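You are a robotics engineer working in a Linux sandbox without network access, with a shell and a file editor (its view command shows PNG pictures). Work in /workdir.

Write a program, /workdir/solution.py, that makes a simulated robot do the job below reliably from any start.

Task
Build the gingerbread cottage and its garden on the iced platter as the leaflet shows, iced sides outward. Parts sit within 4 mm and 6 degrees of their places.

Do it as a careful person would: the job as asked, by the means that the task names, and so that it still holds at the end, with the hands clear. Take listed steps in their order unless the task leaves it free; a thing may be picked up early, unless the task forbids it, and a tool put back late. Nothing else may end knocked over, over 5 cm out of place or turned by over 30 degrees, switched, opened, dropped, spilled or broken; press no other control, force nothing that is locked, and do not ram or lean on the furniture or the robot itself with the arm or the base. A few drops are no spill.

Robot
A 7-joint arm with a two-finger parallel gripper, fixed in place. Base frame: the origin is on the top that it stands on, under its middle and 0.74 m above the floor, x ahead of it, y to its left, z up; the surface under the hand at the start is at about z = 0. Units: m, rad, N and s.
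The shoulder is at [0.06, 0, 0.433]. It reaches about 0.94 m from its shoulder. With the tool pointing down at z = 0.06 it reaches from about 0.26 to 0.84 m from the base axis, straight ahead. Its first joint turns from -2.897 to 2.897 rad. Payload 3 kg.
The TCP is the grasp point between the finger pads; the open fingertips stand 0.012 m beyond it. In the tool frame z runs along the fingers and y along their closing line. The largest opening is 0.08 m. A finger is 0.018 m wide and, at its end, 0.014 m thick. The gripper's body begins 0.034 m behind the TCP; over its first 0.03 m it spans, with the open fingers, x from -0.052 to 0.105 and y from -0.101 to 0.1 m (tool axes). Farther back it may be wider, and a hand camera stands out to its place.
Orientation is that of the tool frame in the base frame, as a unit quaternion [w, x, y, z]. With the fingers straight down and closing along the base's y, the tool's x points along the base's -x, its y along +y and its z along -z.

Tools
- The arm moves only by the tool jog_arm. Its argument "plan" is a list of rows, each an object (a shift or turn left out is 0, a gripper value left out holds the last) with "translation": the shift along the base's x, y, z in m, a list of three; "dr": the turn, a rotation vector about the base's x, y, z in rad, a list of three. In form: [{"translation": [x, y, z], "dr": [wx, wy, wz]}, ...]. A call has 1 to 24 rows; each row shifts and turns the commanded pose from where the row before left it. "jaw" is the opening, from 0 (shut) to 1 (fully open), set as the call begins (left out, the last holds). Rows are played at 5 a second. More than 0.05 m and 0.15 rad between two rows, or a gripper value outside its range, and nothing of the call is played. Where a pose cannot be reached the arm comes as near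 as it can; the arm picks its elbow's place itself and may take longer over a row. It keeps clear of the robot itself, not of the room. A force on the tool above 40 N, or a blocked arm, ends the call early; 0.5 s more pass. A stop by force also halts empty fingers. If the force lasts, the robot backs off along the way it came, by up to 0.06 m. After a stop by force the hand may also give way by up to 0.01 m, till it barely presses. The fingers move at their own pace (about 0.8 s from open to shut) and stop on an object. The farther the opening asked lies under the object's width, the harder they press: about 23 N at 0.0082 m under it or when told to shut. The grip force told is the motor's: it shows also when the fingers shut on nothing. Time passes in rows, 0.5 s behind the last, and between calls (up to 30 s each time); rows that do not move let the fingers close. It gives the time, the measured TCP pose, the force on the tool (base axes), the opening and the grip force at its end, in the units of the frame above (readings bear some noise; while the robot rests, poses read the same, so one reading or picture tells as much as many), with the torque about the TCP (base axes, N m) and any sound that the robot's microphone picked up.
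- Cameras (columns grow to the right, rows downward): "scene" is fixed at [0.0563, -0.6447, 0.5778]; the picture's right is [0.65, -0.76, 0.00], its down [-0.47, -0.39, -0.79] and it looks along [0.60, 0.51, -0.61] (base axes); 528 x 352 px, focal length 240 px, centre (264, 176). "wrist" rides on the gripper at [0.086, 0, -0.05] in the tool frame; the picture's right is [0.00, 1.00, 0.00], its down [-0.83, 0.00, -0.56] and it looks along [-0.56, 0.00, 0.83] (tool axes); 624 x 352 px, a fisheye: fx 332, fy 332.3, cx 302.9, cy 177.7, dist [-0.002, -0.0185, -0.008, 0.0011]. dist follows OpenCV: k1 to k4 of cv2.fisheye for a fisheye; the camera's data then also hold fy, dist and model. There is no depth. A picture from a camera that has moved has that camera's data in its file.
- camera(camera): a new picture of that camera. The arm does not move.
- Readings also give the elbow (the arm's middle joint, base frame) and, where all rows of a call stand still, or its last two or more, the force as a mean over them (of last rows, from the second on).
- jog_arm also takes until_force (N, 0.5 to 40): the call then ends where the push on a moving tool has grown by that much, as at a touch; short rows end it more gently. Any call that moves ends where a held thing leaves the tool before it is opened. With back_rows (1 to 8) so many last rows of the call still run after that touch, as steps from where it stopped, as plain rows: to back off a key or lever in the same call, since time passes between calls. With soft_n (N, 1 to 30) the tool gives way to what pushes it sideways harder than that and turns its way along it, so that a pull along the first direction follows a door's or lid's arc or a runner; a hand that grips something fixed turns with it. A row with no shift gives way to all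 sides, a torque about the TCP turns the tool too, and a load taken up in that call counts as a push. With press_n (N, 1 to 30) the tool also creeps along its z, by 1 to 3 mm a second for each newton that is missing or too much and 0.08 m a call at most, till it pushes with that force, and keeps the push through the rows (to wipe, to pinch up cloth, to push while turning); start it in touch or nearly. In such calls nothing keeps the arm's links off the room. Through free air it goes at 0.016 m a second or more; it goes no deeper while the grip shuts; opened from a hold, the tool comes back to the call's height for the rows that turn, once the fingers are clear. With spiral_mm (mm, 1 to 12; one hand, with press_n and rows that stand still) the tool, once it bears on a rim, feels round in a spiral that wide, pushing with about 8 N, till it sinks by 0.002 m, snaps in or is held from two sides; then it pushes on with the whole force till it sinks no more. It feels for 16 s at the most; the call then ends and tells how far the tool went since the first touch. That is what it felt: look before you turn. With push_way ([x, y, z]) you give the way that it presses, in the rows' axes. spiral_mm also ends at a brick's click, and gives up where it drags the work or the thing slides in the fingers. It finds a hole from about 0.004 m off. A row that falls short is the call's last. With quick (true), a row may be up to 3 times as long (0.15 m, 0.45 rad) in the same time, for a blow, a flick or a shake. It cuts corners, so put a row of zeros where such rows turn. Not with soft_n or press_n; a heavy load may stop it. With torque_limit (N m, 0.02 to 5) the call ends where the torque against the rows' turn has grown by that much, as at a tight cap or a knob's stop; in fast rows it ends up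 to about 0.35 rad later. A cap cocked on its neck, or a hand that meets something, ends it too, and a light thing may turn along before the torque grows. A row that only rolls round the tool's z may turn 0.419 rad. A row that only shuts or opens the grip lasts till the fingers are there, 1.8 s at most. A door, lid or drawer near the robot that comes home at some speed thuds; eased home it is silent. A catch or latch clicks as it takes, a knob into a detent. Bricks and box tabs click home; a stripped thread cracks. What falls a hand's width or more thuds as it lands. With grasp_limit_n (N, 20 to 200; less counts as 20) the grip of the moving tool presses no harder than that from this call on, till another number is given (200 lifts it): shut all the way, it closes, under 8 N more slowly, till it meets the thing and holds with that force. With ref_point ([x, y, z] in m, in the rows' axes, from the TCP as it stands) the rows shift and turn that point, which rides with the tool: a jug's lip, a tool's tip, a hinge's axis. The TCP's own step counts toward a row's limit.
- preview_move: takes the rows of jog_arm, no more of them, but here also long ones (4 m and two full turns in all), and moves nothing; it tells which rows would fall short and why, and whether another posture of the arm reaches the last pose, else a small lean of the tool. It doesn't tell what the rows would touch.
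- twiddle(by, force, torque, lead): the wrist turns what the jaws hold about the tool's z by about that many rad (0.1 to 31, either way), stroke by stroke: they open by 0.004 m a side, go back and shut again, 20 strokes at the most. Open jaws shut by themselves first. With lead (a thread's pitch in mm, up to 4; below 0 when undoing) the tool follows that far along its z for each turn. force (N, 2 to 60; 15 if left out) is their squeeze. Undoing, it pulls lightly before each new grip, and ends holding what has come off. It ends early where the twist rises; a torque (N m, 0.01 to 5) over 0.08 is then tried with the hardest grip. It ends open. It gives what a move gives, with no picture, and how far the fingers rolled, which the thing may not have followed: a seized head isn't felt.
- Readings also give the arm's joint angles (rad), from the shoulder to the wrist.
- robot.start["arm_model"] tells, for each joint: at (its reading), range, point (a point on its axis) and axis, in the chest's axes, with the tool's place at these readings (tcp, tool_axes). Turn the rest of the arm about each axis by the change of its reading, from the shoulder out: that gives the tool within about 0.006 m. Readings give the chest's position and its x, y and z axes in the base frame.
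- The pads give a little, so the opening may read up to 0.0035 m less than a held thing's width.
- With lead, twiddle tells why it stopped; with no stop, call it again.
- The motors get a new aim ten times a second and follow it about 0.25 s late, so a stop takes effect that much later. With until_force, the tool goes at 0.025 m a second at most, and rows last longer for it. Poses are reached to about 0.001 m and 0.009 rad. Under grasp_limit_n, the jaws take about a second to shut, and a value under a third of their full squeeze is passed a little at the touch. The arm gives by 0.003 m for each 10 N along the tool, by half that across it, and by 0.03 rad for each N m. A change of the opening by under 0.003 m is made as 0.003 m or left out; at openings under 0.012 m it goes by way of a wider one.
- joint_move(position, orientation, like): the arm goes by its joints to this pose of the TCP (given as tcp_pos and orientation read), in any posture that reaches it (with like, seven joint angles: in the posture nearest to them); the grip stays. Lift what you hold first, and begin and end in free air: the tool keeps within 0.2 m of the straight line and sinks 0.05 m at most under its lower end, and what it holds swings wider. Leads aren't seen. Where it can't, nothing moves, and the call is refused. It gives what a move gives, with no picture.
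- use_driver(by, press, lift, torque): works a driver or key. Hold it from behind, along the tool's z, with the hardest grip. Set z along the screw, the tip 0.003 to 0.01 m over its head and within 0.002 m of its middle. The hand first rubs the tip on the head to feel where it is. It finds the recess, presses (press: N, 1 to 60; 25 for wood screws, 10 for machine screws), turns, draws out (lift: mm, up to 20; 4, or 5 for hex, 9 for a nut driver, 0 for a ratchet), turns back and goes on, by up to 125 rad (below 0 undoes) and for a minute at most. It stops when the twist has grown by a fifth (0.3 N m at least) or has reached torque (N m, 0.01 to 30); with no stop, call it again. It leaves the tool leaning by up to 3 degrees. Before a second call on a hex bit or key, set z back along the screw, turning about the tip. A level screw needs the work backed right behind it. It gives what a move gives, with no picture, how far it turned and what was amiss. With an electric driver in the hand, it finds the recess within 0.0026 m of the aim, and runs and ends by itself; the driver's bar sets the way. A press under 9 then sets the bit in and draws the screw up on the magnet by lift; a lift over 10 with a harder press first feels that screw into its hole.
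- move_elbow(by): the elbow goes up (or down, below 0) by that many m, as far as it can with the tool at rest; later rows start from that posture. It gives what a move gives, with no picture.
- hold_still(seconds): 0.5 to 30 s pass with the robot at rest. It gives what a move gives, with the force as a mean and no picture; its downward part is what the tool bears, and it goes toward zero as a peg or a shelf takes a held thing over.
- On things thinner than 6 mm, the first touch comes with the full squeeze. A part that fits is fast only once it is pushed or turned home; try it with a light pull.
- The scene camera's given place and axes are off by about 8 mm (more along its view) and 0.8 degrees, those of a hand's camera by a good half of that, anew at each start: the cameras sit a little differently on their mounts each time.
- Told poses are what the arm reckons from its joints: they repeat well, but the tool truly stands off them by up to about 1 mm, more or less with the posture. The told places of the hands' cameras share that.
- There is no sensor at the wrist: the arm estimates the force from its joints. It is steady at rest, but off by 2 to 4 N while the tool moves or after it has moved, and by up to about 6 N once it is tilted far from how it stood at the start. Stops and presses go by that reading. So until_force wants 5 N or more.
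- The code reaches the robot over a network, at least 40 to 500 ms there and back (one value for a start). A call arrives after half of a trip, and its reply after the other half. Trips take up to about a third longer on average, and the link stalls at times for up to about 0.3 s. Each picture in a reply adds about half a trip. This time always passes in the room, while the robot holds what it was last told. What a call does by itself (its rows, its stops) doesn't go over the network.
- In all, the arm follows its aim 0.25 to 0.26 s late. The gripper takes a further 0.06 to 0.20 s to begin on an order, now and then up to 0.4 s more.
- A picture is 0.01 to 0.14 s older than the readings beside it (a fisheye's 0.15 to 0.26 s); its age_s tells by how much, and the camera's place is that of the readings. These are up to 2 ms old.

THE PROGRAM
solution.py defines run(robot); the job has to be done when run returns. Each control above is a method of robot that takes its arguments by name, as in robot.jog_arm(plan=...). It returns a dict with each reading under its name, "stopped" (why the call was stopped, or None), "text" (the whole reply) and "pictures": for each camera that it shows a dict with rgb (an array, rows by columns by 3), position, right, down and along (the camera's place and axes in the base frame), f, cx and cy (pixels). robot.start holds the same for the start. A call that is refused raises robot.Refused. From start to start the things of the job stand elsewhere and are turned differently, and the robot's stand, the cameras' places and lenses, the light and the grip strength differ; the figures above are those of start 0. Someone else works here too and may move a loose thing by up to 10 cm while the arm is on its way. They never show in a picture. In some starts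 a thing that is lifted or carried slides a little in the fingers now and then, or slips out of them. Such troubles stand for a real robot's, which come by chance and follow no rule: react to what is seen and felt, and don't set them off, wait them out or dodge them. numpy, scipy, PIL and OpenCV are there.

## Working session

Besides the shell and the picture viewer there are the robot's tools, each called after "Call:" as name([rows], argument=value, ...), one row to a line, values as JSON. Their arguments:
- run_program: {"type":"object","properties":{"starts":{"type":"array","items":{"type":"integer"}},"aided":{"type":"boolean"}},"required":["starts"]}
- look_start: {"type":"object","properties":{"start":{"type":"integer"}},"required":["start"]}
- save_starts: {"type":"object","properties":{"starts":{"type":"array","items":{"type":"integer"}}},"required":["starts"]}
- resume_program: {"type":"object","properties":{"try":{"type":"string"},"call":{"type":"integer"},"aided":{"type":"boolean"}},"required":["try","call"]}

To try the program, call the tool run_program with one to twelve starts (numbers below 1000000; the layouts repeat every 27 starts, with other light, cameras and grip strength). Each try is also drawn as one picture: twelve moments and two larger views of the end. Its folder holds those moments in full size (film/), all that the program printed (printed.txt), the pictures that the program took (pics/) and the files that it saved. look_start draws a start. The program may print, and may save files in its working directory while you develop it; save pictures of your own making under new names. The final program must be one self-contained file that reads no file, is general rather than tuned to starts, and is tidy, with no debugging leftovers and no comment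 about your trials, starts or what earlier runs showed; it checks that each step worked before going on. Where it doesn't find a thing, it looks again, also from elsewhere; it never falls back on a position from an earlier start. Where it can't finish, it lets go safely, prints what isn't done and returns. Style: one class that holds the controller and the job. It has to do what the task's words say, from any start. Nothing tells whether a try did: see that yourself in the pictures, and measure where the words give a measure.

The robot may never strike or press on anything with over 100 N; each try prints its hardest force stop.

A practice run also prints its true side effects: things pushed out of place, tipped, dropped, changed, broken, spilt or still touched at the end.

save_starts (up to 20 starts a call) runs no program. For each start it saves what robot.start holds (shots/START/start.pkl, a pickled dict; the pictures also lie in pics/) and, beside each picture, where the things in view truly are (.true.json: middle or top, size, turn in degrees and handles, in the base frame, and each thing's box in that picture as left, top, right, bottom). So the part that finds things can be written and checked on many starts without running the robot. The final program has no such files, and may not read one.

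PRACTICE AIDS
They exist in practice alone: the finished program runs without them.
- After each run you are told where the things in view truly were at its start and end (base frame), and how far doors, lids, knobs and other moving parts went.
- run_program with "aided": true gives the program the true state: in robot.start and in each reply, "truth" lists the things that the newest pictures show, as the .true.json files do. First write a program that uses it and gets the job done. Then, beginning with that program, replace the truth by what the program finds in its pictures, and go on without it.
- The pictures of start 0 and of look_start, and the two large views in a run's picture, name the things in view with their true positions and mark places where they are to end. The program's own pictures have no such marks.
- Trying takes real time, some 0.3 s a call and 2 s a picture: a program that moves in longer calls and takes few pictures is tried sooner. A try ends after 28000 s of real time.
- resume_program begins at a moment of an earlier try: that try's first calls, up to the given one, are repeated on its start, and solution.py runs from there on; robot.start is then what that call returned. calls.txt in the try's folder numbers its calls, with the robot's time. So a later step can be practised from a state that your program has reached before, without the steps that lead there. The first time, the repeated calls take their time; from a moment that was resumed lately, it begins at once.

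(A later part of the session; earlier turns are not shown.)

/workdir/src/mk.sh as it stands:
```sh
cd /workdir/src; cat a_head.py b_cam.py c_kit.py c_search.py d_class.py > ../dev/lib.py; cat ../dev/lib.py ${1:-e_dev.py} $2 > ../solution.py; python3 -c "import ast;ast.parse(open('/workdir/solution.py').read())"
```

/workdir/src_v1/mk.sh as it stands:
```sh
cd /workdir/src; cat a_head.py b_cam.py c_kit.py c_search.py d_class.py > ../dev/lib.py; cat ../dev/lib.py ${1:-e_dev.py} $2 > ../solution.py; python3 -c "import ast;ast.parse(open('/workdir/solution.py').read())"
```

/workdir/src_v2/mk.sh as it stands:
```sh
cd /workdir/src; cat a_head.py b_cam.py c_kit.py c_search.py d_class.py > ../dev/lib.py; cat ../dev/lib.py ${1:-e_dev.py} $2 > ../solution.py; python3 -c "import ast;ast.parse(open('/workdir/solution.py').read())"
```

```bash
cd /workdir; sed -n 1,360p src/d_class.py
```

```text
# ---------------------------------------------------------------- the controller and the job

class Dropped(Exception):
    """The held part has left the fingers."""


class Stuck(Exception):
    """A move or a grip did not work out; the step may be tried again."""


FIXED = np.zeros(6)
LOOSE = np.array([4, 4, 4, 0.07, 0.07, 0.07])
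COMFORT = 520.0  # distance from the shoulder's axis at which the hand turns most freely


def slack_of(part, upright):
    return LOOSE * (1, 1, 0.02 if upright and KINDS[part.name].rack else 1, not upright, not upright, 1)


class CottageBuilder:
    def __init__(self, robot):
        self.robot = robot
        self.rng = np.random.default_rng(0)
        self.mount = np.eye(4)  # the hand camera's true pose in its told frame
        self.offset = np.zeros(3)  # from the tool's told place to where the camera's told place puts it
        self.arm_error = np.eye(4)  # takes the told pose of the tool to its true one, hereabouts
        self.platter = self.leaflet = self.held = self.board_colour = None
        self.furniture, self.racks, self.parts = [], [], []
        start, model = robot.start, robot.start["arm_model"]
        chest = frame(*np.array(start["chest position"]) * 1000)
        chest[:3, :3] = np.array(start["chest axes"]).T
        self.home_joints, self.limits = np.array(model["at"]), np.array(model["range"])
        self.pivots = carry_points(chest, np.array(model["point"]) * 1000)
        self.axes = unit(np.array(model["axis"]) @ chest[:3, :3].T)
        self.crosses = np.array([np.cross(np.eye(3), axis) for axis in self.axes])
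        self.home_tool = frame(*np.array(model["tcp"]) * 1000)
        self.home_tool[:3, :3] = np.array(model["tool_axes"]).T
        self.home_tool = chest @ self.home_tool
        self.note(start)
        self.camera_to_tool = inv(make_view(start["pictures"]["wrist"], self.mount).told) @ self.told

    # ------------------------------------------------------------ the arm's geometry

    def forward(self, joints):
        """The tool's pose, and a point on and the direction of each joint's axis."""
        angles = (joints - self.home_joints)[:, None, None]
        turns = np.eye(3) + np.sin(angles) * self.crosses + (1 - np.cos(angles)) * self.crosses @ self.crosses
        link, points, axes = np.eye(4), np.empty((7, 3)), np.empty((7, 3))
        for i in range(7):
            points[i], axes[i] = link[:3, :3] @ self.pivots[i] + link[:3, 3], link[:3, :3] @ self.axes[i]
            link[:3, :3] = link[:3, :3] @ turns[i]
            link[:3, 3] = points[i] - link[:3, :3] @ self.pivots[i]
        return link @ self.home_tool, points, axes

    def inverse(self, pose, joints):
        """Joint angles near the given ones for a pose, and how far they keep from their limits (rad)."""
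        low, high = self.limits.T
        for count in range(60):
            tool, points, axes = self.forward(joints)
            error = np.r_[(pose[:3, 3] - tool[:3, 3]) / 1000, 0.3 * cv2.Rodrigues(pose[:3, :3] @ tool[:3, :3].T)[0].ravel()]
            jacobian = np.r_[np.cross(axes, tool[:3, 3] - points).T / 1000, 0.3 * axes.T]
            pseudo = jacobian.T @ inv(jacobian @ jacobian.T + 1e-4 * np.eye(6))
            ease = -0.6 * ((2 * joints - low - high) / (high - low)) ** 7 - 0.1 * joints * (np.arange(7) == 2)
            step = pseudo @ error + (ease - pseudo @ jacobian @ ease) * (count < 50)
            if abs(step).max() < 1e-3:
                break
            joints = np.clip(joints + step * min(1, 0.4 / abs(step).max()), low, high)
        elbow_bend = joints[3] - 0.47
        return joints, min((joints - low).min(), (high - joints).min(), elbow_bend) if norm(error) < 1e-3 else -1

    def posture(self, pose):
        heading = np.arctan2(pose[1, 3], pose[0, 3] - self.pivots[0, 0])
        return max((self.inverse(pose, np.array([heading, 0.3, 0, 2, 0, 0.8, roll])) for roll in (-2.6, -0.8, 1)),
                   key=lambda found: found[1])

    def reachable(self, pose, spare=0.08):
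        joints, margin = self.posture(pose)
        return margin > spare and self.arm_room(joints) > 5

    # ------------------------------------------------------------ keeping clear

    def scenery(self, without=None):
        return self.furniture + self.racks + [p for p in self.parts if p.found and p is not self.held and p is not without]

    def obstacles(self, without=None):
        return self.scenery(without) + ([self.leaflet] if self.leaflet else [])

    def room(self, tool, enough, opening=None, without=None):
        """How far the hand at that pose, with what it holds, is from everything else (up to enough)."""
        movers = [Record(shape=fingers(round(opening or self.opening)), pose=tool), Record(shape=PALM, pose=tool)]
        if self.held:
            movers.append(Record(shape=self.held.shape, pose=tool @ self.held.in_hand))
        return clearance(movers, self.obstacles(without), enough)

    def arm_room(self, joints):
        points = self.forward(joints)[1]
        links = [Record(shape=ARM_LINK, pose=frame(*(points[5] + (points[3] - points[5]) * k))) for k in (0, 0.25, 0.5)]
        return clearance(links, self.obstacles(), 20)

    def route(self, start, goal, spin=0.0):
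        """Poses from start to goal, turning by about spin, and no higher than it takes to clear everything."""
        swing = Rotation.from_rotvec(turn_between(start, goal))
        yaw = 2 * np.arctan2(*swing.as_quat()[2:])
        yaw += 2 * np.pi * np.round((spin - yaw) / (2 * np.pi))
        lean = (Rotation.from_rotvec(-yaw * UP) * swing).as_rotvec()
        count = int(max(1, np.ceil(max(norm(goal[:2, 3] - start[:2, 3]) / 15, abs(yaw) / 0.12, norm(lean) / 0.1))))
        margin = 9 if self.held else 12
        poses = []
        for share in np.linspace(0, 1, count + 1):
            pose = twist(np.r_[0, 0, 0, share * yaw * UP]) @ twist(np.r_[0, 0, 0, share * lean]) @ start
            pose[:3, 3] = np.r_[(start + share * (goal - start))[:2, 3], min(start[2, 3], goal[2, 3])]
            while (room := self.room(pose, margin)) < margin:
                pose[2, 3] += max(3, margin - room)
            poses.append(pose)
        heights = ndimage.maximum_filter1d([pose[2, 3] for pose in poses], 3)
        heights[0], heights[-1] = max(heights[0], start[2, 3]), max(heights[-1], goal[2, 3])
        heights = np.minimum(np.maximum.accumulate(heights), np.maximum.accumulate(heights[::-1])[::-1])
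        for pose, height in zip(poses, heights):
            pose[2, 3] = height
        return poses + [goal]

    # ------------------------------------------------------------ moving

    def note(self, reply):
        self.aim = self.told = frame(*np.array(reply["tcp_pos"]) * 1000 + self.offset)
        self.told[:3, :3] = Rotation.from_quat(np.roll(reply["orientation"], -1)).as_matrix()
        self.joints, self.opening, self.squeeze = np.array(reply["joint angles"]), reply["opening"] * 1000, reply["gripper_force"]

    @property
    def tool(self):
        return self.arm_error @ self.told

    def grips(self, hold):
        return abs(self.opening - hold.width) < 3.5 and self.squeeze > 0.8

    def act(self, control, **arguments):
        """Runs a control of the robot; tells whether it ran to its end."""
        try:
            reply = control(**arguments)
        except self.robot.Refused as refusal:
            raise Stuck(str(refusal)) from refusal
        self.note(reply)
        if self.held and (not self.grips(self.held.grip) or "left the tool" in (reply["stopped"] or "")):
            self.held.pose, self.held.found, self.held = self.tool @ self.held.in_hand, False, None
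            raise Dropped()
        return not reply["stopped"]

    def follow(self, poses, step=40, **options):
        """Takes the tool through the poses at up to step mm a row; tells whether nothing stopped it."""
        rows, aim = [], self.aim
        for pose in poses:
            pose = inv(self.arm_error) @ pose
            move = motion(aim, pose)
            if abs(move).max() > 1e-6:
                count = int(np.ceil(max(norm(move[:3]) / step, norm(move[3:]) / min(0.14, step / 100))))
                rows += [{"translation": list(move[:3] / count / 1000), "dr": list(move[3:] / count)}] * count
            aim = pose
        rows += [{}] * (1 if rows else 3)
        if not all(self.act(self.robot.jog_arm, plan=rows[i:i + 24], **options) for i in range(0, len(rows), 24)):
            return False
        distance, angle = gap(self.told, aim)
        if distance < 1.5 and angle < 0.8:  # the joints' own play is not worth chasing in full
            self.aim = twist(0.6 * motion(self.told, aim), self.told[:3, 3]) @ self.told
        return True

    def set_jaws(self, opening):
        if abs(min(opening, 80) - self.opening) > 3:
            self.follow([], jaw=min(1.0, opening / 80))

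    def slide_to(self, goal, spin=0.0):
        self.follow(self.route(self.tool, goal, spin), 20 if self.held else 40)
        distance, angle = gap(self.tool, goal)
        return distance < 5 and angle < 3

    def perch(self, pose, joints, height):
        """A pose well above the given one that the same posture reaches, and its joint angles."""
        pose = shifted(pose, UP * max(0, height - pose[2, 3]))
        outward = pose[:2, 3] - self.pivots[0, :2]
        for radius in np.linspace(max(norm(outward), 330), COMFORT, 12):
            pose[:2, 3] = self.pivots[0, :2] + unit(outward) * radius
            found, margin = self.inverse(pose, joints)
            if margin > 0.06:
                break
        return pose, found

    def hop(self, joints, splits=3):
        """Goes to these joint angles, in shorter moves where a long one is refused."""
        pose = self.forward(joints)[0]
        try:
            self.act(self.robot.joint_move, position=list(pose[:3, 3] / 1000), like=list(joints),
                     orientation=list(np.roll(Rotation.from_matrix(pose[:3, :3]).as_quat(), 1)))
        except Stuck:
            if not splits:
                raise
            self.hop((self.joints + joints) / 2, splits - 1)
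            self.hop(joints, splits - 1)

    def swing_to(self, goal, joints):
        """Goes up, changes the arm's posture by its joints and comes down at the goal."""
        for count, height in product((2, 3, 5), range(230, 520, 55)):
            (start, first), (_, last) = self.perch(self.tool, self.joints, height), self.perch(goal, joints, height)
            stops = [self.perch(self.forward(angles)[0], angles, height)[1] for angles in np.linspace(first, last, count)[1:-1]] + [last]
            if all(self.room(self.forward(angles)[0], 35) >= 35
                   for leg in zip([first] + stops, stops) for angles in np.linspace(*leg, 13)):
                if gap(self.tool, start)[0] > 5:
                    self.slide_to(start)
                for stop in stops:
                    self.hop(stop)
                break
        return self.slide_to(goal)

    def joints_for(self, goal):
        """Joint angles for a pose: near the present ones, unless another posture has much more to spare."""
        (joints, margin), (near, near_margin) = self.posture(goal), self.inverse(goal, self.joints)
        return near if near_margin > min(0.25, margin - 0.05) else joints

    def travel(self, goal):
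        """Takes the hand to a pose in free air."""
        joints = self.joints_for(goal)
        change = joints - self.joints
        if (self.held or abs(change).max() < 0.8) and self.slide_to(goal, change[0] + change[2] - change[6]):
            return
        if not self.swing_to(goal, joints):
            raise Stuck("the hand did not get to where it should")

    # ------------------------------------------------------------ looking

    def look(self):
        view = make_view(self.robot.camera(camera="wrist")["pictures"]["wrist"], self.mount)
        view.fingers, view.hand, view.to_tool = fingers(round(self.opening)), self.told, inv(view.pose) @ self.told
        return view if self.board_colour is None else classify(view, self.board_colour)

    def look_from(self, eye, target):
        """A picture of target from eye, or from as near to it as the arm gets."""
        outward = eye[:2] - self.pivots[0, :2]
        for pull in np.linspace(0, 1, 9):
            at = eye + np.r_[unit(outward) * (COMFORT - norm(outward)), 60] * pull
            along, options = unit(target - at), []
            for heading in np.radians([0, 90, 180, 270]):
                right = unit(np.cross(self.platter.pose[:3, :2] @ [np.cos(heading), np.sin(heading)], along))
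                camera = frame(*at)
                camera[:3, :3] = np.array([right, np.cross(along, right), along]).T
                tool = camera @ self.camera_to_tool
                if tool[2, 2] < -0.72 and self.room(tool, 25) >= 25 and self.reachable(tool, 0.2):
                    options.append(tool)
            if options:
                with suppress(Stuck):
                    self.travel(min(options, key=lambda tool: norm(self.joints_for(tool) - self.joints)))
                break
        return self.look()

    def on_platter(self, *point):
        return carry_points(self.platter.pose, point)

    def find_platter(self):
        """Looks down from several places till the platter's beads show."""
        self.follow([shifted(self.tool, UP * max(0, 400 - self.tool[2, 3]))], jaw=0.3)
        for radius, heading in product((500, 380, 620), (10, 45, -25, 80, -60)):
            self.travel(frame(yaw=heading) @ frame(radius, 0, 420, pitch=205))
            view = self.look()
            score, pose = spot_platter(view)
            if score > 0.35:
                colour = board_colour_in(view, pose)
                found = Record(shape=platter(), pose=pose)
                fit([classify(view, colour)], [(found, [8, 8, 8, 0.01, 0.01, 0.03])], [], (8, 5, 3, 2), (0, 0))
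                if found.share > 0.4 and found.matched > 150:
                    self.platter, self.board_colour = found, colour
                    return
        raise Stuck("the iced platter was not found")

    def calibrate(self):
        """Finds how the camera sits on the hand, and the platter's exact pose, from views all round it."""
        rough = self.platter.pose
        rough = frame(*rough[:2, 3], 0, np.degrees(np.arctan2(rough[1, 0], rough[0, 0])))
        self.furniture = [self.platter, Record(shape=shape([box((-120, 200), (-390, 390), (0, BOARD_TOP), BOARD, 8)]), pose=rough),
                          Record(shape=shape([box((-600, 210), (-600, 600), (-40, 0), OTHER, 50)]), pose=rough)]
        self.leaflet = Record(shape=LEAFLET_ROOM, pose=rough)
        beads, sightings, views = BEADS[::7], [], []
        for heading, lean, distance in ((0, 15, 270), (-90, 40, 220), (90, 40, 220), (180, 15, 220), (180, 45, 230)):
            camera = rough @ frame(10, 0, PLATTER_TOP, heading) @ frame(pitch=-lean) @ frame(z=distance, yaw=90, roll=180)
            if not self.reachable(camera @ self.camera_to_tool):
                continue
            self.travel(camera @ self.camera_to_tool)
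            view, seen = self.look(), Record(shape=self.platter.shape, pose=rough)
            fit([view], [(seen, [8, 8, 8, 0.02, 0.02, 0.02])], [], (20, 14, 10, 6, 4, 3, 2, 2), (0, 0))
            if seen.share > 0.55:
                views.append(view)
                sightings.append(carry_points(inv(view.told) @ seen.pose, beads))
        if len(views) < 3:
            raise Stuck("the platter was not seen well enough")

        def misfit(x):
            where = carry_points(rough @ twist(x[6:]), beads)
            return np.concatenate([(carry_points(view.told @ twist(x[:6]), seen) - where).ravel() / 2.5
                                   for view, seen in zip(views, sightings)]
                                  + [x / [5, 5, 5, 0.01, 0.01, 0.01, 50, 50, 0.5, 0.002, 0.002, 1]])

        x = least_squares(misfit, np.zeros(12), x_scale=np.repeat([1, 0.005, 1, 0.005], 3)).x
        self.mount = twist(x[:6])
        for body in self.furniture:
            body.pose = rough @ twist(x[6:])
        rows = np.concatenate([np.c_[view.hand[:3, :3], np.eye(3)] for view in views] + [0.3 * np.eye(6)[3:]])
        apart = np.concatenate([(view.told - view.hand)[:3, 3] for view in views] + [np.zeros(3)])
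        self.offset = np.linalg.lstsq(rows, apart, rcond=None)[0][3:]
        self.aim = self.told = shifted(self.told, self.offset)
        for view in views:
            view.pose = view.told @ self.mount
            view.to_tool = inv(view.pose) @ shifted(view.hand, self.offset)
        self.board_colour = board_colour_in(views[0], self.platter.pose)
        return [classify(view, self.board_colour) for view in views]

    def views_round(self, x, y, turn=0):
        """Pictures of a spot (in the platter's frame) from above and from four sides."""
        target = self.on_platter(x, y, 30)
        eyes = [frame(x, y, 0, turn) @ [dx, dy, z, 1] for dx, dy, z in
                ((-150, -60, 310), (-40, 130, 300), (0, 0, 340), (50, -130, 300), (160, 50, 280))]
        return [self.look_from(self.on_platter(*eye[:3]), target) for eye in eyes]

    def best_match(self, candidates, views, upright):
        """Fits (part, pose) candidates to the views; gives the part that matches best its pose, and returns it."""
        fits = []
        for part, part.pose in candidates:
            rack = [Record(shape=KINDS[part.name].rack, pose=part.pose)] if upright and KINDS[part.name].rack else []
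            fit(views, [(part, slack_of(part, upright))], self.scenery(part) + rack, (8, 6, 4, 3, 2), (0, 0))
            fits.append((part.matched * part.share, part, part.share, part.pose))
        _, part, part.share, part.pose = max(fits, key=lambda found: found[0])
        return part

    def recognise(self, views, upright):
        """Gives the parts that are not yet found the poses in which the views show them."""
        corner, size = (frame(-125, -395), (330, 790, 145)) if upright else (frame(-230, -500), (460, 1000, 180))
        hull = carve(views, self.scenery(), self.leaflet, self.platter.pose @ corner, size)
        for body in self.scenery()[len(self.furniture):]:
            erase(hull, body, 3)
        missing, guesses, fresh = [part for part in self.parts if not part.found], {}, []
        while kinds := {part.name: part for part in missing}:
            guesses = {name: guesses.get(name) or seek(name, hull, upright, self.rng) for name in kinds}
            name = max(kinds, key=lambda n: (guesses[n][0] - 0.2) * KINDS[n].shape.radius ** 0.5)
            best, pose = guesses[name]
            if best < 0.25:
                break
            poses = [pose]
            while len(poses) < (2 if upright else 6) and (rival := seek(name, hull, upright, self.rng, poses))[0] > 0.7 * best:
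                poses.append(rival[1])
            alike = [part for part in kinds.values() if KINDS[part.name].rack is KINDS[name].rack and upright] or [kinds[name]]
            part = self.best_match(product(alike, poses), views, upright)
            part.found = part.share > 0.33
            missing = [other for other in missing if other is not (part if part.found else kinds[name])]
            if part.found:
                fresh.append(part)
                erase(hull, part, 9)
                guesses = {name: (score, pose) for name, (score, pose) in guesses.items() if pose is not None
                           and norm(carry_points(pose, KINDS[name].shape.centre) - centre_of(part)) > 70}
        return self.confirm(fresh, views, upright)

    def confirm(self, fresh, views, upright):
        """Adjusts the views and freshly found parts to each other; keeps those that then match, each the right way round."""
        racks = {part: Record(shape=KINDS[part.name].rack, pose=part.pose) for part in fresh if upright and KINDS[part.name].rack}
```

```bash
cd /workdir; sed -n 360,680p src/d_class.py
```

```text
        racks = {part: Record(shape=KINDS[part.name].rack, pose=part.pose) for part in fresh if upright and KINDS[part.name].rack}
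        known = [self.platter] + [part for part in self.parts if part.found and part not in fresh]
        fit(views, [(body, FIXED) for body in known] + [(part, slack_of(part, upright)) for part in fresh],
            self.furniture[1:] + self.racks + list(racks.values()), drift=(1.0, 0.003))
        for part in fresh:
            part.found, part.views = part.share > 0.45, []
            if part.found and part in racks:
                racks[part].pose = part.pose
                self.racks.append(racks[part])
        fresh = [part for part in fresh if part.found]
        for first, second in combinations(fresh, 2):
            if {first.name, second.name} in LOOK_ALIKES:
                self.tell_apart(first, second, views)
        for part in fresh:
            if part.name == "candy stick":
                part.pose = rolled_upright(part)
            if not KINDS[part.name].two_faced and iced_side(part, views, self.scenery()) < 0:
                part.pose = part.pose @ frame(yaw=180)
            if part.home is None:
                part.home = part.pose
        return fresh

    def tell_apart(self, first, second, views):
        """Lets two parts of like outline change places if the board shows through them so."""
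        vote = 0
        for view in views:
            shown = []
            for _ in range(2):
                shown.append(render(view, self.scenery() + [hand_in(view)])[2] == BOARD)
                first.pose, second.pose = second.pose, first.pose
            covered = np.maximum(view.like[BOARD], view.like[GREEN])[::2, ::2] - 0.5
            vote += covered[shown[0]].sum() - covered[shown[1]].sum()
        if vote > 0:
            first.pose, second.pose = second.pose, first.pose
        return vote

    def survey(self, views):
        """Finds every part of the kit on the board."""
        self.parts = [Record(name=name, shape=sort.shape, pose=None, found=False, place=None, home=None, views=[])
                      for name, sort in KINDS.items() for _ in range(sort.count)]
        for turn in (0, 90):
            views = views + self.views_round(40, 280, turn) + self.views_round(40, -280, turn)
            for upright in (True, True, False)[:3 if turn else 2]:
                self.recognise(views, upright)
                if all(part.found for part in self.parts):
                    return

    def find_again(self, part):
        """Searches for a part round where it was last, and then all over the board."""
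        self.follow([shifted(self.tool, UP * max(0, 200 - self.tool[2, 3]))], 10)
        self.set_jaws(25)
        last = (0, 0) if part.pose is None else carry_points(inv(self.platter.pose), centre_of(part))[:2]
        views = []
        for (x, y), turn in [(last, 0), (last, 90), ((40, 0), 0), ((40, 280), 0), ((40, -280), 0)]:
            views += self.views_round(x, y, turn)
            self.recognise(views, False)
            if part.found:
                return
        raise Stuck(f"the {part.name} was not found")

    def register(self, views, part=None):
        """Learns the arm's error hereabouts from the platter and what stands on it; with part, measures that too."""
        anchors = [self.platter] + [p for p in self.parts if p.place and p is not part]
        others = [body for body in self.scenery(part) if not any(body is anchor for anchor in anchors)]
        if self.held:
            others.append(Record(shape=self.held.shape, pose=self.told @ self.held.in_hand))
        fit(views, [(body, FIXED) for body in anchors] + ([(part, LOOSE)] if part else []), others,
            (12, 8, 5, 3, 2, 2) if part else (6, 4, 3, 2))
        self.arm_error = views[-1].pose @ inv(views[-1].told @ self.mount)

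    def locate(self, part, views):
        """Fits a part's pose to new views and to those taken since it was last touched."""
        before = part.pose
        part.views += views
        self.register(part.views, part)
        if part.share < 0.7:
            leans = [before @ frame(z=7, pitch=pitch, roll=roll) @ frame(z=-7) for pitch, roll in product((-11, 0, 11), repeat=2)]
            self.best_match(product([part], [part.pose] + leans), part.views, False)
            self.register(part.views, part)
        fit(views, [(part, FIXED)], self.scenery(part), ())
        if part.share < 0.4:
            part.pose, part.found, part.views = before, False, []
            raise Stuck(f"the {part.name} is not where it was")

    def inspect(self, part):
        """Measures a part's pose from above."""
        face, foot = part.pose[:3, 0] * (1 if part.pose[2, 0] > -0.3 else -1), part.pose[:3, 1]
        eyes = [centre_of(part) + 185 * unit(UP + out * face + along * foot) for out, along in ((0.45, -0.45), (0.45, 0.45), (-0.3, 0))]
        self.locate(part, [self.look_from(eye, centre_of(part)) for eye in eyes])

    def measure(self, part, hold):
        """Measures a part's pose from both sides of where the hand takes it."""
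        views = []
        for side in sorted((-55, 55), key=lambda y: gap(self.tool, part.pose @ hold.pose @ frame(y=y))[0]):
            for back, rise in ((55, 0), (55, 30), (80, 40), (60, 80), (100, 80)):
                pose = shifted(part.pose @ hold.pose @ frame(y=side, z=-back), UP * rise)
                if self.room(pose, 12) >= 12 and self.reachable(pose):
                    self.travel(pose)
                    views.append(self.look())
                    break
            else:
                views.append(self.look_from(centre_of(part) + 200 * UP + side * (part.pose @ hold.pose)[:3, 1], centre_of(part)))
        self.locate(part, views)

    # ------------------------------------------------------------ picking and placing

    def can_hold(self, part, pose, hold, opening):
        """Whether the hand, that far open, gets to and away from the part at that pose."""
        tool = pose @ hold.pose
        return (tool[2, 2] < -0.3 and self.room(tool, 1, opening, part) > -0.5
                and all(self.room(tool @ frame(z=-back), 2, opening, part) > 0.5 for back in (15, 35))
                and self.reachable(tool) and self.reachable(tool @ frame(z=-35), 0.03))

    def transfer(self, part, start, goals):
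        """The most upright grip that takes a part from start to one of the goals, and that goal; or None."""
        holds = [hold for hold in KINDS[part.name].grips if self.can_hold(part, start, hold, hold.width + 12)]
        options = sorted(product(holds, goals), key=lambda option: (
            not option[0].by_faces, round((option[1].pose @ option[0].pose)[2, 2] + (start @ option[0].pose)[2, 2], 1)))
        return next(((hold, goal) for hold, goal in options if self.can_hold(part, goal.pose, hold, hold.width + 8)), None)

    def goals(self, part, target):
        turn = self.platter.pose[:3, :3]
        return [place(part.name, self.platter.pose @ target.pose @ frame(yaw=yaw), target.depth, turn @ target.way, target.above)
                for yaw in (0, 180)[:1 + KINDS[part.name].two_faced]]

    def rests(self, part):
        """The ways in which a part can stand in the free racks."""
        taken = [centre_of(p)[:2] for p in self.parts if p.found and p is not part]
        free = [rack for rack in self.racks if rack.shape is KINDS[part.name].rack
                and all(norm(spot - rack.pose[:2, 3]) > 30 for spot in taken)]
        for rack, roll, yaw in product(sorted(free, key=lambda rack: gap(rack.pose, part.pose)[0]), KINDS[part.name].rolls, (0, 180)):
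            corners = carry_points(frame(roll=roll), part.shape.corners)
            seat = frame(0, -(corners[:, 1].min() + corners[:, 1].max()) / 2, -corners[:, 2].min(), roll=roll)
            yield place(part.name, rack.pose @ frame(yaw=yaw) @ seat, rack.shape.high[2])

    def plan(self, part, target):
        """A grip and where to take the part with it: to its place, or else to a rack for a better grip."""
        goals = self.goals(part, target)
        if found := self.transfer(part, part.pose, goals):
            return found
        for rest in self.rests(part):
            if (found := self.transfer(part, part.pose, [rest])) and self.transfer(part, rest.pose, goals):
                return found
        raise Stuck(f"no grip takes the {part.name} to its place")

    def pick(self, part, hold):
        tool = part.pose @ hold.pose
        wide = self.room(tool, 2, hold.width + 18, part) > 1
        self.set_jaws(hold.width + (18 if wide else 12))
        self.travel(tool @ frame(z=-35))
        self.follow([tool], 5, until_force=10)
        if gap(self.tool, tool)[0] < 3:
            self.follow([], jaw=0, grasp_limit_n=20)
        part.views = []
        if not self.grips(hold):
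            self.let_go(part, hold)
            raise Stuck(f"the fingers did not close on the {part.name}")
        off = inv(self.tool) @ part.pose @ hold.pose
        part.in_hand = frame(off[0, 3], 0, off[2, 3], pitch=np.degrees(np.arctan2(off[0, 2], off[2, 2]))) @ inv(hold.pose)
        part.grip, part.place, part.taken_from, self.held = hold, None, part.pose, part
        lift = 6
        while lift < 100 and clearance([Record(shape=part.shape, pose=shifted(part.pose, UP * lift))], self.obstacles(), 5) < 5:
            lift += 2
        self.follow([shifted(self.tool, UP * lift)], 5)

    def let_go(self, part, hold):
        """Opens as far as there is room, so that the fingers do not drag the part, and draws back."""
        self.held = None
        openings = [min(80, hold.width + extra) for extra in ((26, 20, 14, 8) if KINDS[part.name].rack is HOLDER else (8,))]
        self.follow([], jaw=next((wide for wide in openings if self.room(self.tool, 2, wide, part) > 1), openings[-1]) / 80)
        self.follow([self.tool @ frame(z=-35)], 8)

    def put(self, part, goal):
        """Lowers the held part into the goal and lets go of it; tells whether it went home."""
        landing = goal.pose @ frame(*goal.above)
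        across = landing[:3, 0]
        first, second = (np.cross(goal.way, across), across)[::1 if part.grip.by_faces else -1]
        first = landing[:3, 1] if goal.above.any() else first

        def tool(height, nudge=0.0):
            return shifted(landing, goal.way * height + nudge) @ inv(part.in_hand)

        self.travel(tool(goal.depth + 11))
        self.register([self.look()])
        height = goal.depth + 3
        for nudge in [first * k for k in (0, 1.2, -1.2, 2.4, -2.4)] + [second * k for k in (1.2, -1.2)]:
            self.follow([tool(height, nudge)], 5)
            if height < 20 or self.follow([tool(10, nudge)], 3, until_force=10):
                self.follow([tool(0, nudge)], 2, until_force=10)
            height = (self.tool - tool(0))[:3, 3] @ goal.way
            if height < 2.5:
                break
            height += 4
            self.follow([tool(height, nudge)], 2)
        else:
            self.follow([tool(height), tool(goal.depth + 11)], 4)
            return False
        if goal.above.any():
            self.follow([goal.pose @ inv(part.in_hand)], 1, until_force=6)
        part.pose = self.tool @ part.in_hand
        self.let_go(part, part.grip)
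        return True

    def put_back(self, part):
        """Sets the held part down in its rack, or where it was taken from if the hand does not get there so."""
        homes = sorted((part.home, part.home @ frame(yaw=180)), key=lambda pose: gap(pose, part.taken_from)[1])
        home = next((pose for pose in homes if self.can_hold(part, pose, part.grip, part.grip.width + 8)), part.taken_from)
        self.travel(shifted(home, UP * 35) @ inv(part.in_hand))
        self.follow([home @ inv(part.in_hand)], 2, until_force=8)
        part.pose = self.tool @ part.in_hand
        self.let_go(part, part.grip)

    def stand_up(self, part, goal):
        """Rights a lollipop that leans in its gumdrop: the shut fingers rest on its head and lead it over the hole."""
        tall = part.shape.high[2]
        top = carry_points(inv(goal.pose) @ part.pose, UP * tall)[:2]
        end = -0.7 * unit(top)

        def tool(spot, lift, yaw):
            return goal.pose @ frame(*spot, tall - spot @ spot / (2 * tall) + lift + FINGERTIP, yaw, pitch=180)

        self.set_jaws(0)
        yaws = [yaw for yaw in (0, 90, 180, 270) if all(self.room(tool(spot, 0, yaw), 3, 1, part) > 2
                                                        and self.reachable(tool(spot, 0, yaw)) for spot in (top, end))]
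        if not yaws:
            raise Stuck(f"the hand does not get above the {part.name}")
        yaw = min(yaws, key=lambda yaw: norm(self.joints_for(tool(top, 0, yaw)) - self.joints))
        self.travel(tool(top, 14, yaw))
        self.register([self.look()])
        self.follow([tool(top, 3, yaw)], 4)
        self.follow([tool(top, -0.9, yaw)], 1)
        landed = motion(tool(top, 0, yaw), self.tool)[:3] * (1, 1, 0)
        self.follow([shifted(tool(spot, -0.9, yaw), landed) for spot in np.linspace(top, end, 4)[1:]], 1)
        self.follow([shifted(tool(end, 3, yaw), landed)], 0.4)
        self.follow([tool(end, 20, yaw)], 5)
        part.pose, part.views = goal.pose, []

    # ------------------------------------------------------------ the job

    def nearest_goal(self, part, target):
        return min(self.goals(part, target), key=lambda goal: gap(part.pose, goal.pose)[1])

    def sits(self, part, target):
        distance, angle = gap(part.pose, self.nearest_goal(part, target).pose, part.shape.centre)
        upright = KINDS[part.name].rack is not HOLDER or part.pose[2, 2] > np.cos(np.radians(2.2))
        return distance < 3 and angle < 4.5 and upright

    def leans_in(self, part, target):
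        """Whether the part is a lollipop in its gumdrop that faces the right way."""
        off = motion(self.nearest_goal(part, target).pose, part.pose)
        return KINDS[part.name].rack is HOLDER and norm(off[:3]) < 4 and abs(off[5]) < np.radians(3.5)

    def do_step(self, target):
        """Brings a part to one of the leaflet's places and checks that it sits there."""
        goal_spot = self.on_platter(*target.pose[:3, 3])
        part = min((p for p in self.parts if p.name == target.name and not p.place),
                   key=lambda p: np.inf if not p.found else 0 if norm(p.pose[:3, 3] - goal_spot) < 30 else norm(centre_of(p)[:2]))
        reason = "it does not stay there"
        for _ in range(14):
            try:
                if self.held:
                    self.put_back(part)
                if not part.found:
                    self.find_again(part)
                elif self.leans_in(part, target):
                    self.stand_up(part, self.nearest_goal(part, target))
                else:
                    hold, goal = self.plan(part, target)
                    self.measure(part, hold)
                    self.pick(part, hold)
                    if not self.put(part, goal):
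                        raise Stuck("it does not go home")
                self.inspect(part)
                if self.sits(part, target):
                    part.place, part.views = target, []
                    return
            except (Dropped, Stuck) as trouble:
                reason = trouble
        raise Stuck(f"the {target.name} is not in its place: {reason}")

    def open_steps(self):
        return [target for target in LEAFLET if not any(part.place is target for part in self.parts)]

    def check_all(self):
        """Looks at the finished work from all sides, and reopens the steps whose parts have left their places."""
        self.set_jaws(25)
        views = self.views_round(0, 0)
        fit(views, [(self.platter, FIXED)] + [(part, LOOSE) for part in self.parts], self.furniture[1:] + self.racks, (8, 5, 3, 2))
        for part in [part for part in self.parts if part.share < 0.5 or not self.sits(part, part.place)]:
            with suppress(Stuck):
                self.inspect(part)
            if not (part.found and self.sits(part, part.place)):
                part.place = None

    def build(self):
        try:
            self.find_platter()
            self.survey(self.calibrate())
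            for _ in range(3):
                for target in self.open_steps():
                    self.do_step(target)
                self.check_all()
                if not self.open_steps():
                    break
        except Stuck as trouble:
            print("Stopped:", trouble)
        with suppress(Dropped, Stuck):
            if self.held:
                self.put_back(self.held)
        with suppress(Dropped, Stuck):
            self.follow([shifted(self.tool, UP * max(0, 260 - self.tool[2, 3]))], 10)
        if self.open_steps():
            print("Not in place:", ", ".join(target.name for target in self.open_steps()))
```

```bash
cd /workdir; cat src/e_dev.py src/e_run.py src/x0.py; cat dev/rp.py; cat dev/t10.py; ls runs
```

```text
import pickle, time, traceback
class Proxy:
    def __init__(s, r):
        s.r = r; s.start = r.start; s.Refused = r.Refused; s.n = 0; s.t = 0; s.truth = {}; s.last = r.start
        s.f = open('log.txt', 'w'); s.calls = open('calls.pkl', 'wb'); s.b = None; pickle.dump(('start', {}, r.start), s.calls)
    def log(s, *a):
        print(f'[{s.n} {s.t:.0f}]', *a, file=s.f, flush=True)
    def __getattr__(s, name):
        def call(**k):
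            s.n += 1
            try: r = getattr(s.r, name)(**k)
            except s.r.Refused as e:
                s.log('REFUSED', name, str(e)[:200]); pickle.dump((name, k, str(e)), s.calls); raise
            pickle.dump((name, k, r), s.calls); s.calls.flush(); s.t = r.get('t', s.t); s.last = r
            if r['stopped'] or 'heard' in r['text']: s.log('STOP', name, (r['stopped'] or '')[:130], r.get('wrist_force'), [l for l in r['text'].split('\n') if 'heard' in l])
            return r
        return call
def six(M): return np.round(np.r_[M[:3, 3], np.degrees(Rotation.from_matrix(M[:3, :3]).as_rotvec())], 1)
class Dev(CottageBuilder):
    def rel(s, M): return six(inv(s.platter.pose) @ M)
    def true(s, part):
        tr = s.robot.last.get('truth')
        if not tr: return ''
        tr = tr if isinstance(tr, list) else tr['things']
        c = [t for t in tr if all(w in t['name'] for w in part.name.split())]
        if not c: return ''
        t = min(c, key=lambda t: norm(np.array(t['centre']) * 1000 - centre_of(part)))
        return f"true {np.round(carry_points(inv(s.platter.pose), np.array(t['centre']) * 1000))} y{t['yaw']} t{t['tilt']}"
    def calibrate(s):
        r = super().calibrate(); s.robot.log('cal', len(r), six(s.mount), six(s.platter.pose), s.board_colour.round(), s.offset.round(1)); return r
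    def recognise(s, views, upright):
        t = time.time(); r = super().recognise(views, upright)
        for p in r: s.robot.log(' found', p.name, s.rel(p.pose), p.matched, round(p.share, 2), s.true(p))
        s.robot.log('recognise', len(views), upright, round(time.time() - t, 1)); return r
    def plan(s, part, target):
        t = time.time()
        try: h, g = super().plan(part, target)
        except Stuck as e: s.robot.log('NOPLAN', part.name); raise
        s.robot.log('plan', part.name, 'grip', np.round(h.pose[:3, 3]), np.round(h.pose[:3, 2], 2), h.pose[:3, 1], 'goal', s.rel(g.pose), round(time.time() - t, 1)); return h, g
    def locate(s, part, views):
        P = part.pose
        try: super().locate(part, views)
        finally: s.robot.log(' meas', part.name, s.rel(part.pose), 'd', six(inv(P) @ part.pose), part.matched, round(part.share, 2), 'arm', np.round((s.tool - s.told)[:3, 3], 1), s.true(part))
    def swing_to(s, goal, joints):
        if s.held: s.robot.log(' SWING with part')
        return super().swing_to(goal, joints)
    def pick(s, part, hold):
        super().pick(part, hold)
        if s.robot.last['gripper_force'] > 23: s.robot.log(' GRIPF', s.robot.last['gripper_force'])
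    def put_back(s, part):
        s.robot.log('PUTBACK', part.name); super().put_back(part)
    def find_again(s, part):
        s.robot.log('LOST', part.name); super().find_again(part)
    def let_go(s, p, hold):
        if s.held: s.robot.log(' release', s.rel(p.pose), s.robot.last.get('wrist_force'), 'arm', np.round((s.tool - s.told)[:3, 3], 1), s.platter.matched, s.true(p))
        super().let_go(p, hold)
    def stand_up(s, part, goal):
        s.robot.log('STANDUP', part.name); super().stand_up(part, goal)
    def check_all(s):
        super().check_all()
        s.robot.log('CHECK', [(p.name[:4], *[round(float(x), 1) for x in gap(p.pose, s.nearest_goal(p, p.place).pose, p.shape.centre)], round(float(p.share), 2)) if p.place else p.name for p in s.parts])
        s.robot.hold_still(seconds=0.5)
def run(robot):
    np.set_printoptions(suppress=True, linewidth=200); t = time.time(); P = Proxy(robot); b = Dev(P)
    try: b.build()
    except BaseException: P.log(traceback.format_exc()); print('EXC')
    P.log('end', round(time.time() - t))


def run(robot):
    CottageBuilder(robot).build()

RACK=[('door gable',-5,-285),('heart gable',-85,-285),('wall',0,250),('wall',80,250),('roof',80,-285),('roof',160,-285),('candy stick',165,0),('forked tree',-85,210),('arched tree',-85,315),('fence',160,210),('fence',160,315),('yellow lollipop',0,360),('pink lollipop',80,360)]
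def nominal(b):
    W=b.platter.pose
    b.parts=[Record(name=m,shape=KINDS[m].shape,pose=W@frame(x,y,21 if 'stick' in m else 12),found=True,place=None,views=[]) for m,x,y in RACK]
    for p in b.parts: p.home=p.pose
    b.racks=[Record(shape=KINDS[p.name].rack,pose=p.pose.copy(),name=p.name) for p in b.parts if KINDS[p.name].rack]
def tr(P,name):
    t=P.last['truth']; t=t if isinstance(t,list) else t['things']; c=[x for x in t if all(w in x['name'] for w in name.split())]
    return c[0] if c else {'tilt':-1}
import sys,pickle,time,glob
exec(open('/workdir/dev/lib.py').read())
def six(M): return np.round(np.r_[M[:3, 3], np.degrees(Rotation.from_matrix(M[:3, :3]).as_rotvec())], 1)
from mont import mont,bright
np.set_printoptions(precision=2,suppress=True,linewidth=200)
def load(run):
    f=open(glob.glob(f'/workdir/runs/{run}*/calls.pkl')[0],'rb'); out=[]
    while True:
        try: out.append(pickle.load(f))
        except EOFError: return out
def things(tr): return tr if isinstance(tr,list) else tr['things']
def rebuild(C,upto=None):
    """builder with calibration from the first calls; returns builder and {call index: view}"""
    class R:
        start=C[0][2]; Refused=Exception
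    b=CottageBuilder(R); cams=[i for i,c in enumerate(C) if c[0]=='camera']; st={'k':0}
    def prev(i):
        while C[i][0]=='camera' or isinstance(C[i][2],str): i-=1
        return C[i][2]
    def cam(camera):
        return C[st['i']][2]
    R.camera=staticmethod(cam); look0=b.look
    def at(i):
        st['i']=i; b.note(prev(i)); return look0()
    def look():
        st['k']+=1; return at(cams[st['k']-1])
    b.look=look; b.travel=lambda *a,**k:None; b.follow=lambda *a,**k:True; b.set_jaws=lambda *a:None
    b.find_platter(); b.cal=b.calibrate(); b.at=at; b.cams=cams; b.st=st
    return b
def overlay(v,bodies,scen=[],k=3,crop=None,reach=3,pad=12):
    im=cv2.resize(bright(v.rgb),None,fx=k,fy=k,interpolation=cv2.INTER_CUBIC); allp=[]
    for b in bodies:
        s=match_outline(v,b,scen+bodies+[hand_in(v)],reach); allp.append(s.all)
        for p in s.all: cv2.circle(im,tuple(np.round((p+.5)*k-.5).astype(int)),1,(0,0,255),-1)
        for p,o in zip(project(v,s.points),s.offset): cv2.circle(im,tuple(np.round((p+.5)*k-.5).astype(int)),1,(0,255,255) if abs(o)<0.7 else (255,0,255) if o>0 else (255,255,0),-1)
    if crop is None:
        a=np.concatenate(allp); crop=np.r_[np.maximum(a.min(0)-pad,0),a.max(0)+pad].astype(int) if len(a) else (0,0,50,50)
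    return im[crop[1]*k:crop[3]*k,crop[0]*k:crop[2]*k][::-1,::-1]
def pack(ims,width=1900,fn='/workdir/v.png'):
    rows=[[]]
    for i in ims:
        if sum(j.shape[1]+4 for j in rows[-1])+i.shape[1]>width and rows[-1]: rows.append([])
        rows[-1].append(i)
    out=[]
    for r in rows:
        h=max(i.shape[0] for i in r); o=np.hstack([np.pad(i,((0,h-i.shape[0]+4),(0,4),(0,0))) for i in r])[:,:width]; out.append(np.pad(o,((0,0),(0,width-o.shape[1]),(0,0))))
    cv2.imwrite(fn,np.vstack(out)[:,:,::-1])
def pics(C,idx,cols=3,k=1): mont([bright(C[i][2]['pictures']['wrist']['rgb'][::-1,::-1]) for i in idx],cols,k=k,labels=idx)
def tool_of(r):
    M=frame(*np.array(r['tcp_pos'])*1000); M[:3,:3]=Rotation.from_quat(np.roll(r['orientation'],-1)).as_matrix(); return M
def track(C,name,a,b):
    last=None
    for i in range(a,min(b,len(C))):
        n,k,r=C[i]
        if isinstance(r,str) or 'tcp_pos' not in r: continue
        T=tool_of(r); c=[t for t in things(r['truth']) if name in t['name']]
        if not c: continue
        t=min(c,key=lambda t:norm(np.array(t['centre'])*1000-T[:3,3])); p=np.array(t['centre'])*1000
        print(i,r['t'],np.round(T[:3,3],1),'op',round(r['opening']*1000,1),'in tool',np.round(carry_points(inv(T),p),1),t['yaw'],t['tilt'],'F',r['wrist_force'],'S' if r['stopped'] else '')
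LAYS={0:(520,235,0),1:(420,335,0),2:(520,185,0),4:(498.5,-95.5,-45),9:(470,285,0),22:(470,235,0)}
for a,bs in{0:(10,14,17,18,24,25),1:(7,),2:(3,8,11,13,15,16,19,20,21,26),4:(5,6,12),22:(23,)}.items():
    for b in bs: LAYS[b]=LAYS[a]
def WOF(run): x,y,a=LAYS[int(run.split('start')[1])%27]; return frame(x,y,0,a)
RACK=[('door gable',-5,-285),('heart gable',-85,-285),('wall',0,250),('wall',80,250),('roof',80,-285),('roof',160,-285),('candy stick',165,0),('forked tree',-85,210),('arched tree',-85,315),('fence',160,210),('fence',160,315),('yellow lollipop',0,360),('pink lollipop',80,360)]
def nominal(b,n):
    W=b.platter.pose
    b.parts=[Record(name=m,shape=KINDS[m].shape,pose=W@frame(x,y,21 if 'stick' in m else 12),found=True,place=None,views=[]) for m,x,y in RACK]
    b.racks=[Record(shape=KINDS[p.name].rack,pose=p.pose.copy(),name=p.name) for p in b.parts if KINDS[p.name].rack]
    for p,tg in zip(b.parts[:n],LEAFLET): p.pose=W@tg.pose; p.place=tg
    for p,(m,x,y) in zip(b.parts,RACK): p.home=W@frame(x,y,21 if 'stick' in m else 12)
exec(open('rp.py').read())
import resource
for run in sys.argv[1:]:
    C=load(run); b=rebuild(C); views=b.cal+[b.at(i) for i in b.cams[b.st['k']:b.st['k']+10]]; del C[120:]
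    b.views_round=lambda *a:[]
    ta=b.tell_apart; votes=[]
    b.tell_apart=lambda f,s,v: votes.append(round(float(ta(f,s,v))))
    bf=b.best_match; first=[]
    def bf2(c,v,u):
        p=bf(list(c),v,u); first.append(f'{p.name[:4]}{p.share:.2f}'); return p
    b.best_match=bf2
    rc=b.recognise
    def rc2(v,u): r=rc(v,u); first.append('|'); return r
    b.recognise=rc2
    t=time.time(); b.survey(views); print(run,round(time.time()-t),'MB',resource.getrusage(0).ru_maxrss//1000,votes,' '.join(first))
    o=[]
    for p in b.parts:
        if not p.found: o.append('MISSING '+p.name); continue
        q=inv(b.platter.pose)@p.pose; e=min(norm(q[:2,3]-[x,y]) for m,x,y in RACK if m==p.name)
        o.append(f"{p.name[:4]} {e:.1f} {p.share:.2f}"+(' FLIP' if not KINDS[p.name].two_faced and q[0,0]<0 else '')+(' BAD' if e>4 else ''))
    print('    ',' '.join(o),flush=True)
002_start1
004_start0
005_start4
006_start0
007_start1
007_start2
007_start4
007_start9
008_start2
009_start2
010_start1
010_start10
010_start22
010_start3
010_start5
010_start9
011_start0
012_start1
012_start2
012_start4
013_start10
013_start11
013_start12
013_start14
013_start22
013_start23
013_start3
013_start5
013_start6
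013_start7
013_start8
013_start9
014_start9
015_start0
015_start10
015_start11
015_start14
015_start2
015_start22
015_start23
015_start4
015_start5
015_start9
016_start23
017_start23
018_start23
019_start23
020_start23
021_start11
022_start0
022_start10
022_start11
022_start14
022_start2
022_start22
022_start23
022_start4
022_start9
023_start0
024_start22
```

```bash
cd /workdir; cp -r src src_v3; sh src/mk.sh; cat dev/t31.py
```

```text
exec(open('rp.py').read())
C=load(sys.argv[1]); b=rebuild(C); nominal(b,0); print(six(b.mount),b.offset,len(b.cal),six(b.platter.pose))
ims=[]
for i in map(int,sys.argv[2:]):
    v=b.at(i); ims.append(overlay(v,b.parts+[b.platter],b.furniture[1:]+b.racks,k=2,crop=(100,0,560,352),reach=4))
    ims.append(cv2.resize((np.stack([v.like[DOUGH],v.like[BOARD]*.5,v.like[ICING]],-1)*255).astype(np.uint8)[:,100:560],None,fx=2,fy=2)[::-1,::-1])
pack(ims,1900)
```

Call:
run_program(starts=[2], aided=true)

```text
start 2: the program ran to its end; ended at 183 s after 90 calls; force stops 0; side effects: none; picture: runs/025_start2/film.png
truly, at the start (base frame, m): gingerbread door gable middle [0.515, -0.1, 0.071], turned 90.0 degrees; gingerbread heart gable middle [0.435, -0.1, 0.071], turned 90.0 degrees; gingerbread wall middle [0.52, 0.435, 0.045], turned 90.0 degrees; gingerbread wall middle [0.6, 0.435, 0.045], turned 90.0 degrees; gingerbread roof middle [0.6, -0.1, 0.053], turned 90.0 degrees; gingerbread roof middle [0.68, -0.1, 0.053], turned 90.0 degrees; striped candy stick middle [0.685, 0.185, 0.027], turned 179.0 degrees; forked gingerbread tree middle [0.435, 0.395, 0.056], turned 90.0 degrees; arched gingerbread tree middle [0.435, 0.5, 0.056], turned 90.0 degrees; gingerbread fence middle [0.68, 0.395, 0.031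], turned 90.0 degrees; gingerbread fence middle [0.68, 0.5, 0.031], turned 90.0 degrees; yellow flower lollipop middle [0.52, 0.545, 0.046], turned 90.0 degrees; pink flower lollipop middle [0.6, 0.545, 0.046], turned 90.0 degrees; iced platter middle [0.52, 0.185, 0.025], turned 90.0 degrees; gingerbread cottage leaflet middle [0.252, 0.15, 0.133], turned 93.0 degrees; green pastry board middle [0.56, 0.185, 0.014], turned 90.0 degrees
truly, at the end (base frame, m): gingerbread door gable middle [0.586, 0.058, 0.036], turned 81.0 degrees; gingerbread heart gable middle [0.435, -0.1, 0.071], turned 90.0 degrees; gingerbread wall middle [0.52, 0.435, 0.045], turned 90.0 degrees; gingerbread wall middle [0.6, 0.435, 0.045], turned 90.0 degrees; gingerbread roof middle [0.6, -0.1, 0.053], turned 90.0 degrees; gingerbread roof middle [0.68, -0.1, 0.053], turned 90.0 degrees; striped candy stick middle [0.685, 0.185, 0.027], turned 179.0 degrees; forked gingerbread tree middle [0.435, 0.395, 0.056], turned 90.0 degrees; arched gingerbread tree middle [0.435, 0.5, 0.056], turned 90.0 degrees; gingerbread fence middle [0.68, 0.395, 0.031], turned 90.0 degrees; gingerbread fence middle [0.68, 0.5, 0.031], turned 90.0 degrees; yellow flower lollipop middle [0.52, 0.545, 0.046], turned 90.0 degrees; pink flower lollipop middle [0.6, 0.545, 0.046], turned 90.0 degrees; iced platter middle [0.52, 0.185, 0.025], turned 90.0 degrees; green pastry board middle [0.56, 0.185, 0.014], turned 90.0 degrees; gingerbread cottage leaflet middle [0.252, 0.15, 0.133], turned 93.0 degrees
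Stopped: the door gable is not in its place: no grip takes the door gable to its place
Not in place: door gable, heart gable, wall, wall, roof, roof, candy stick, forked tree, arched tree, fence, fence, yellow lollipop, pink lollipop
```

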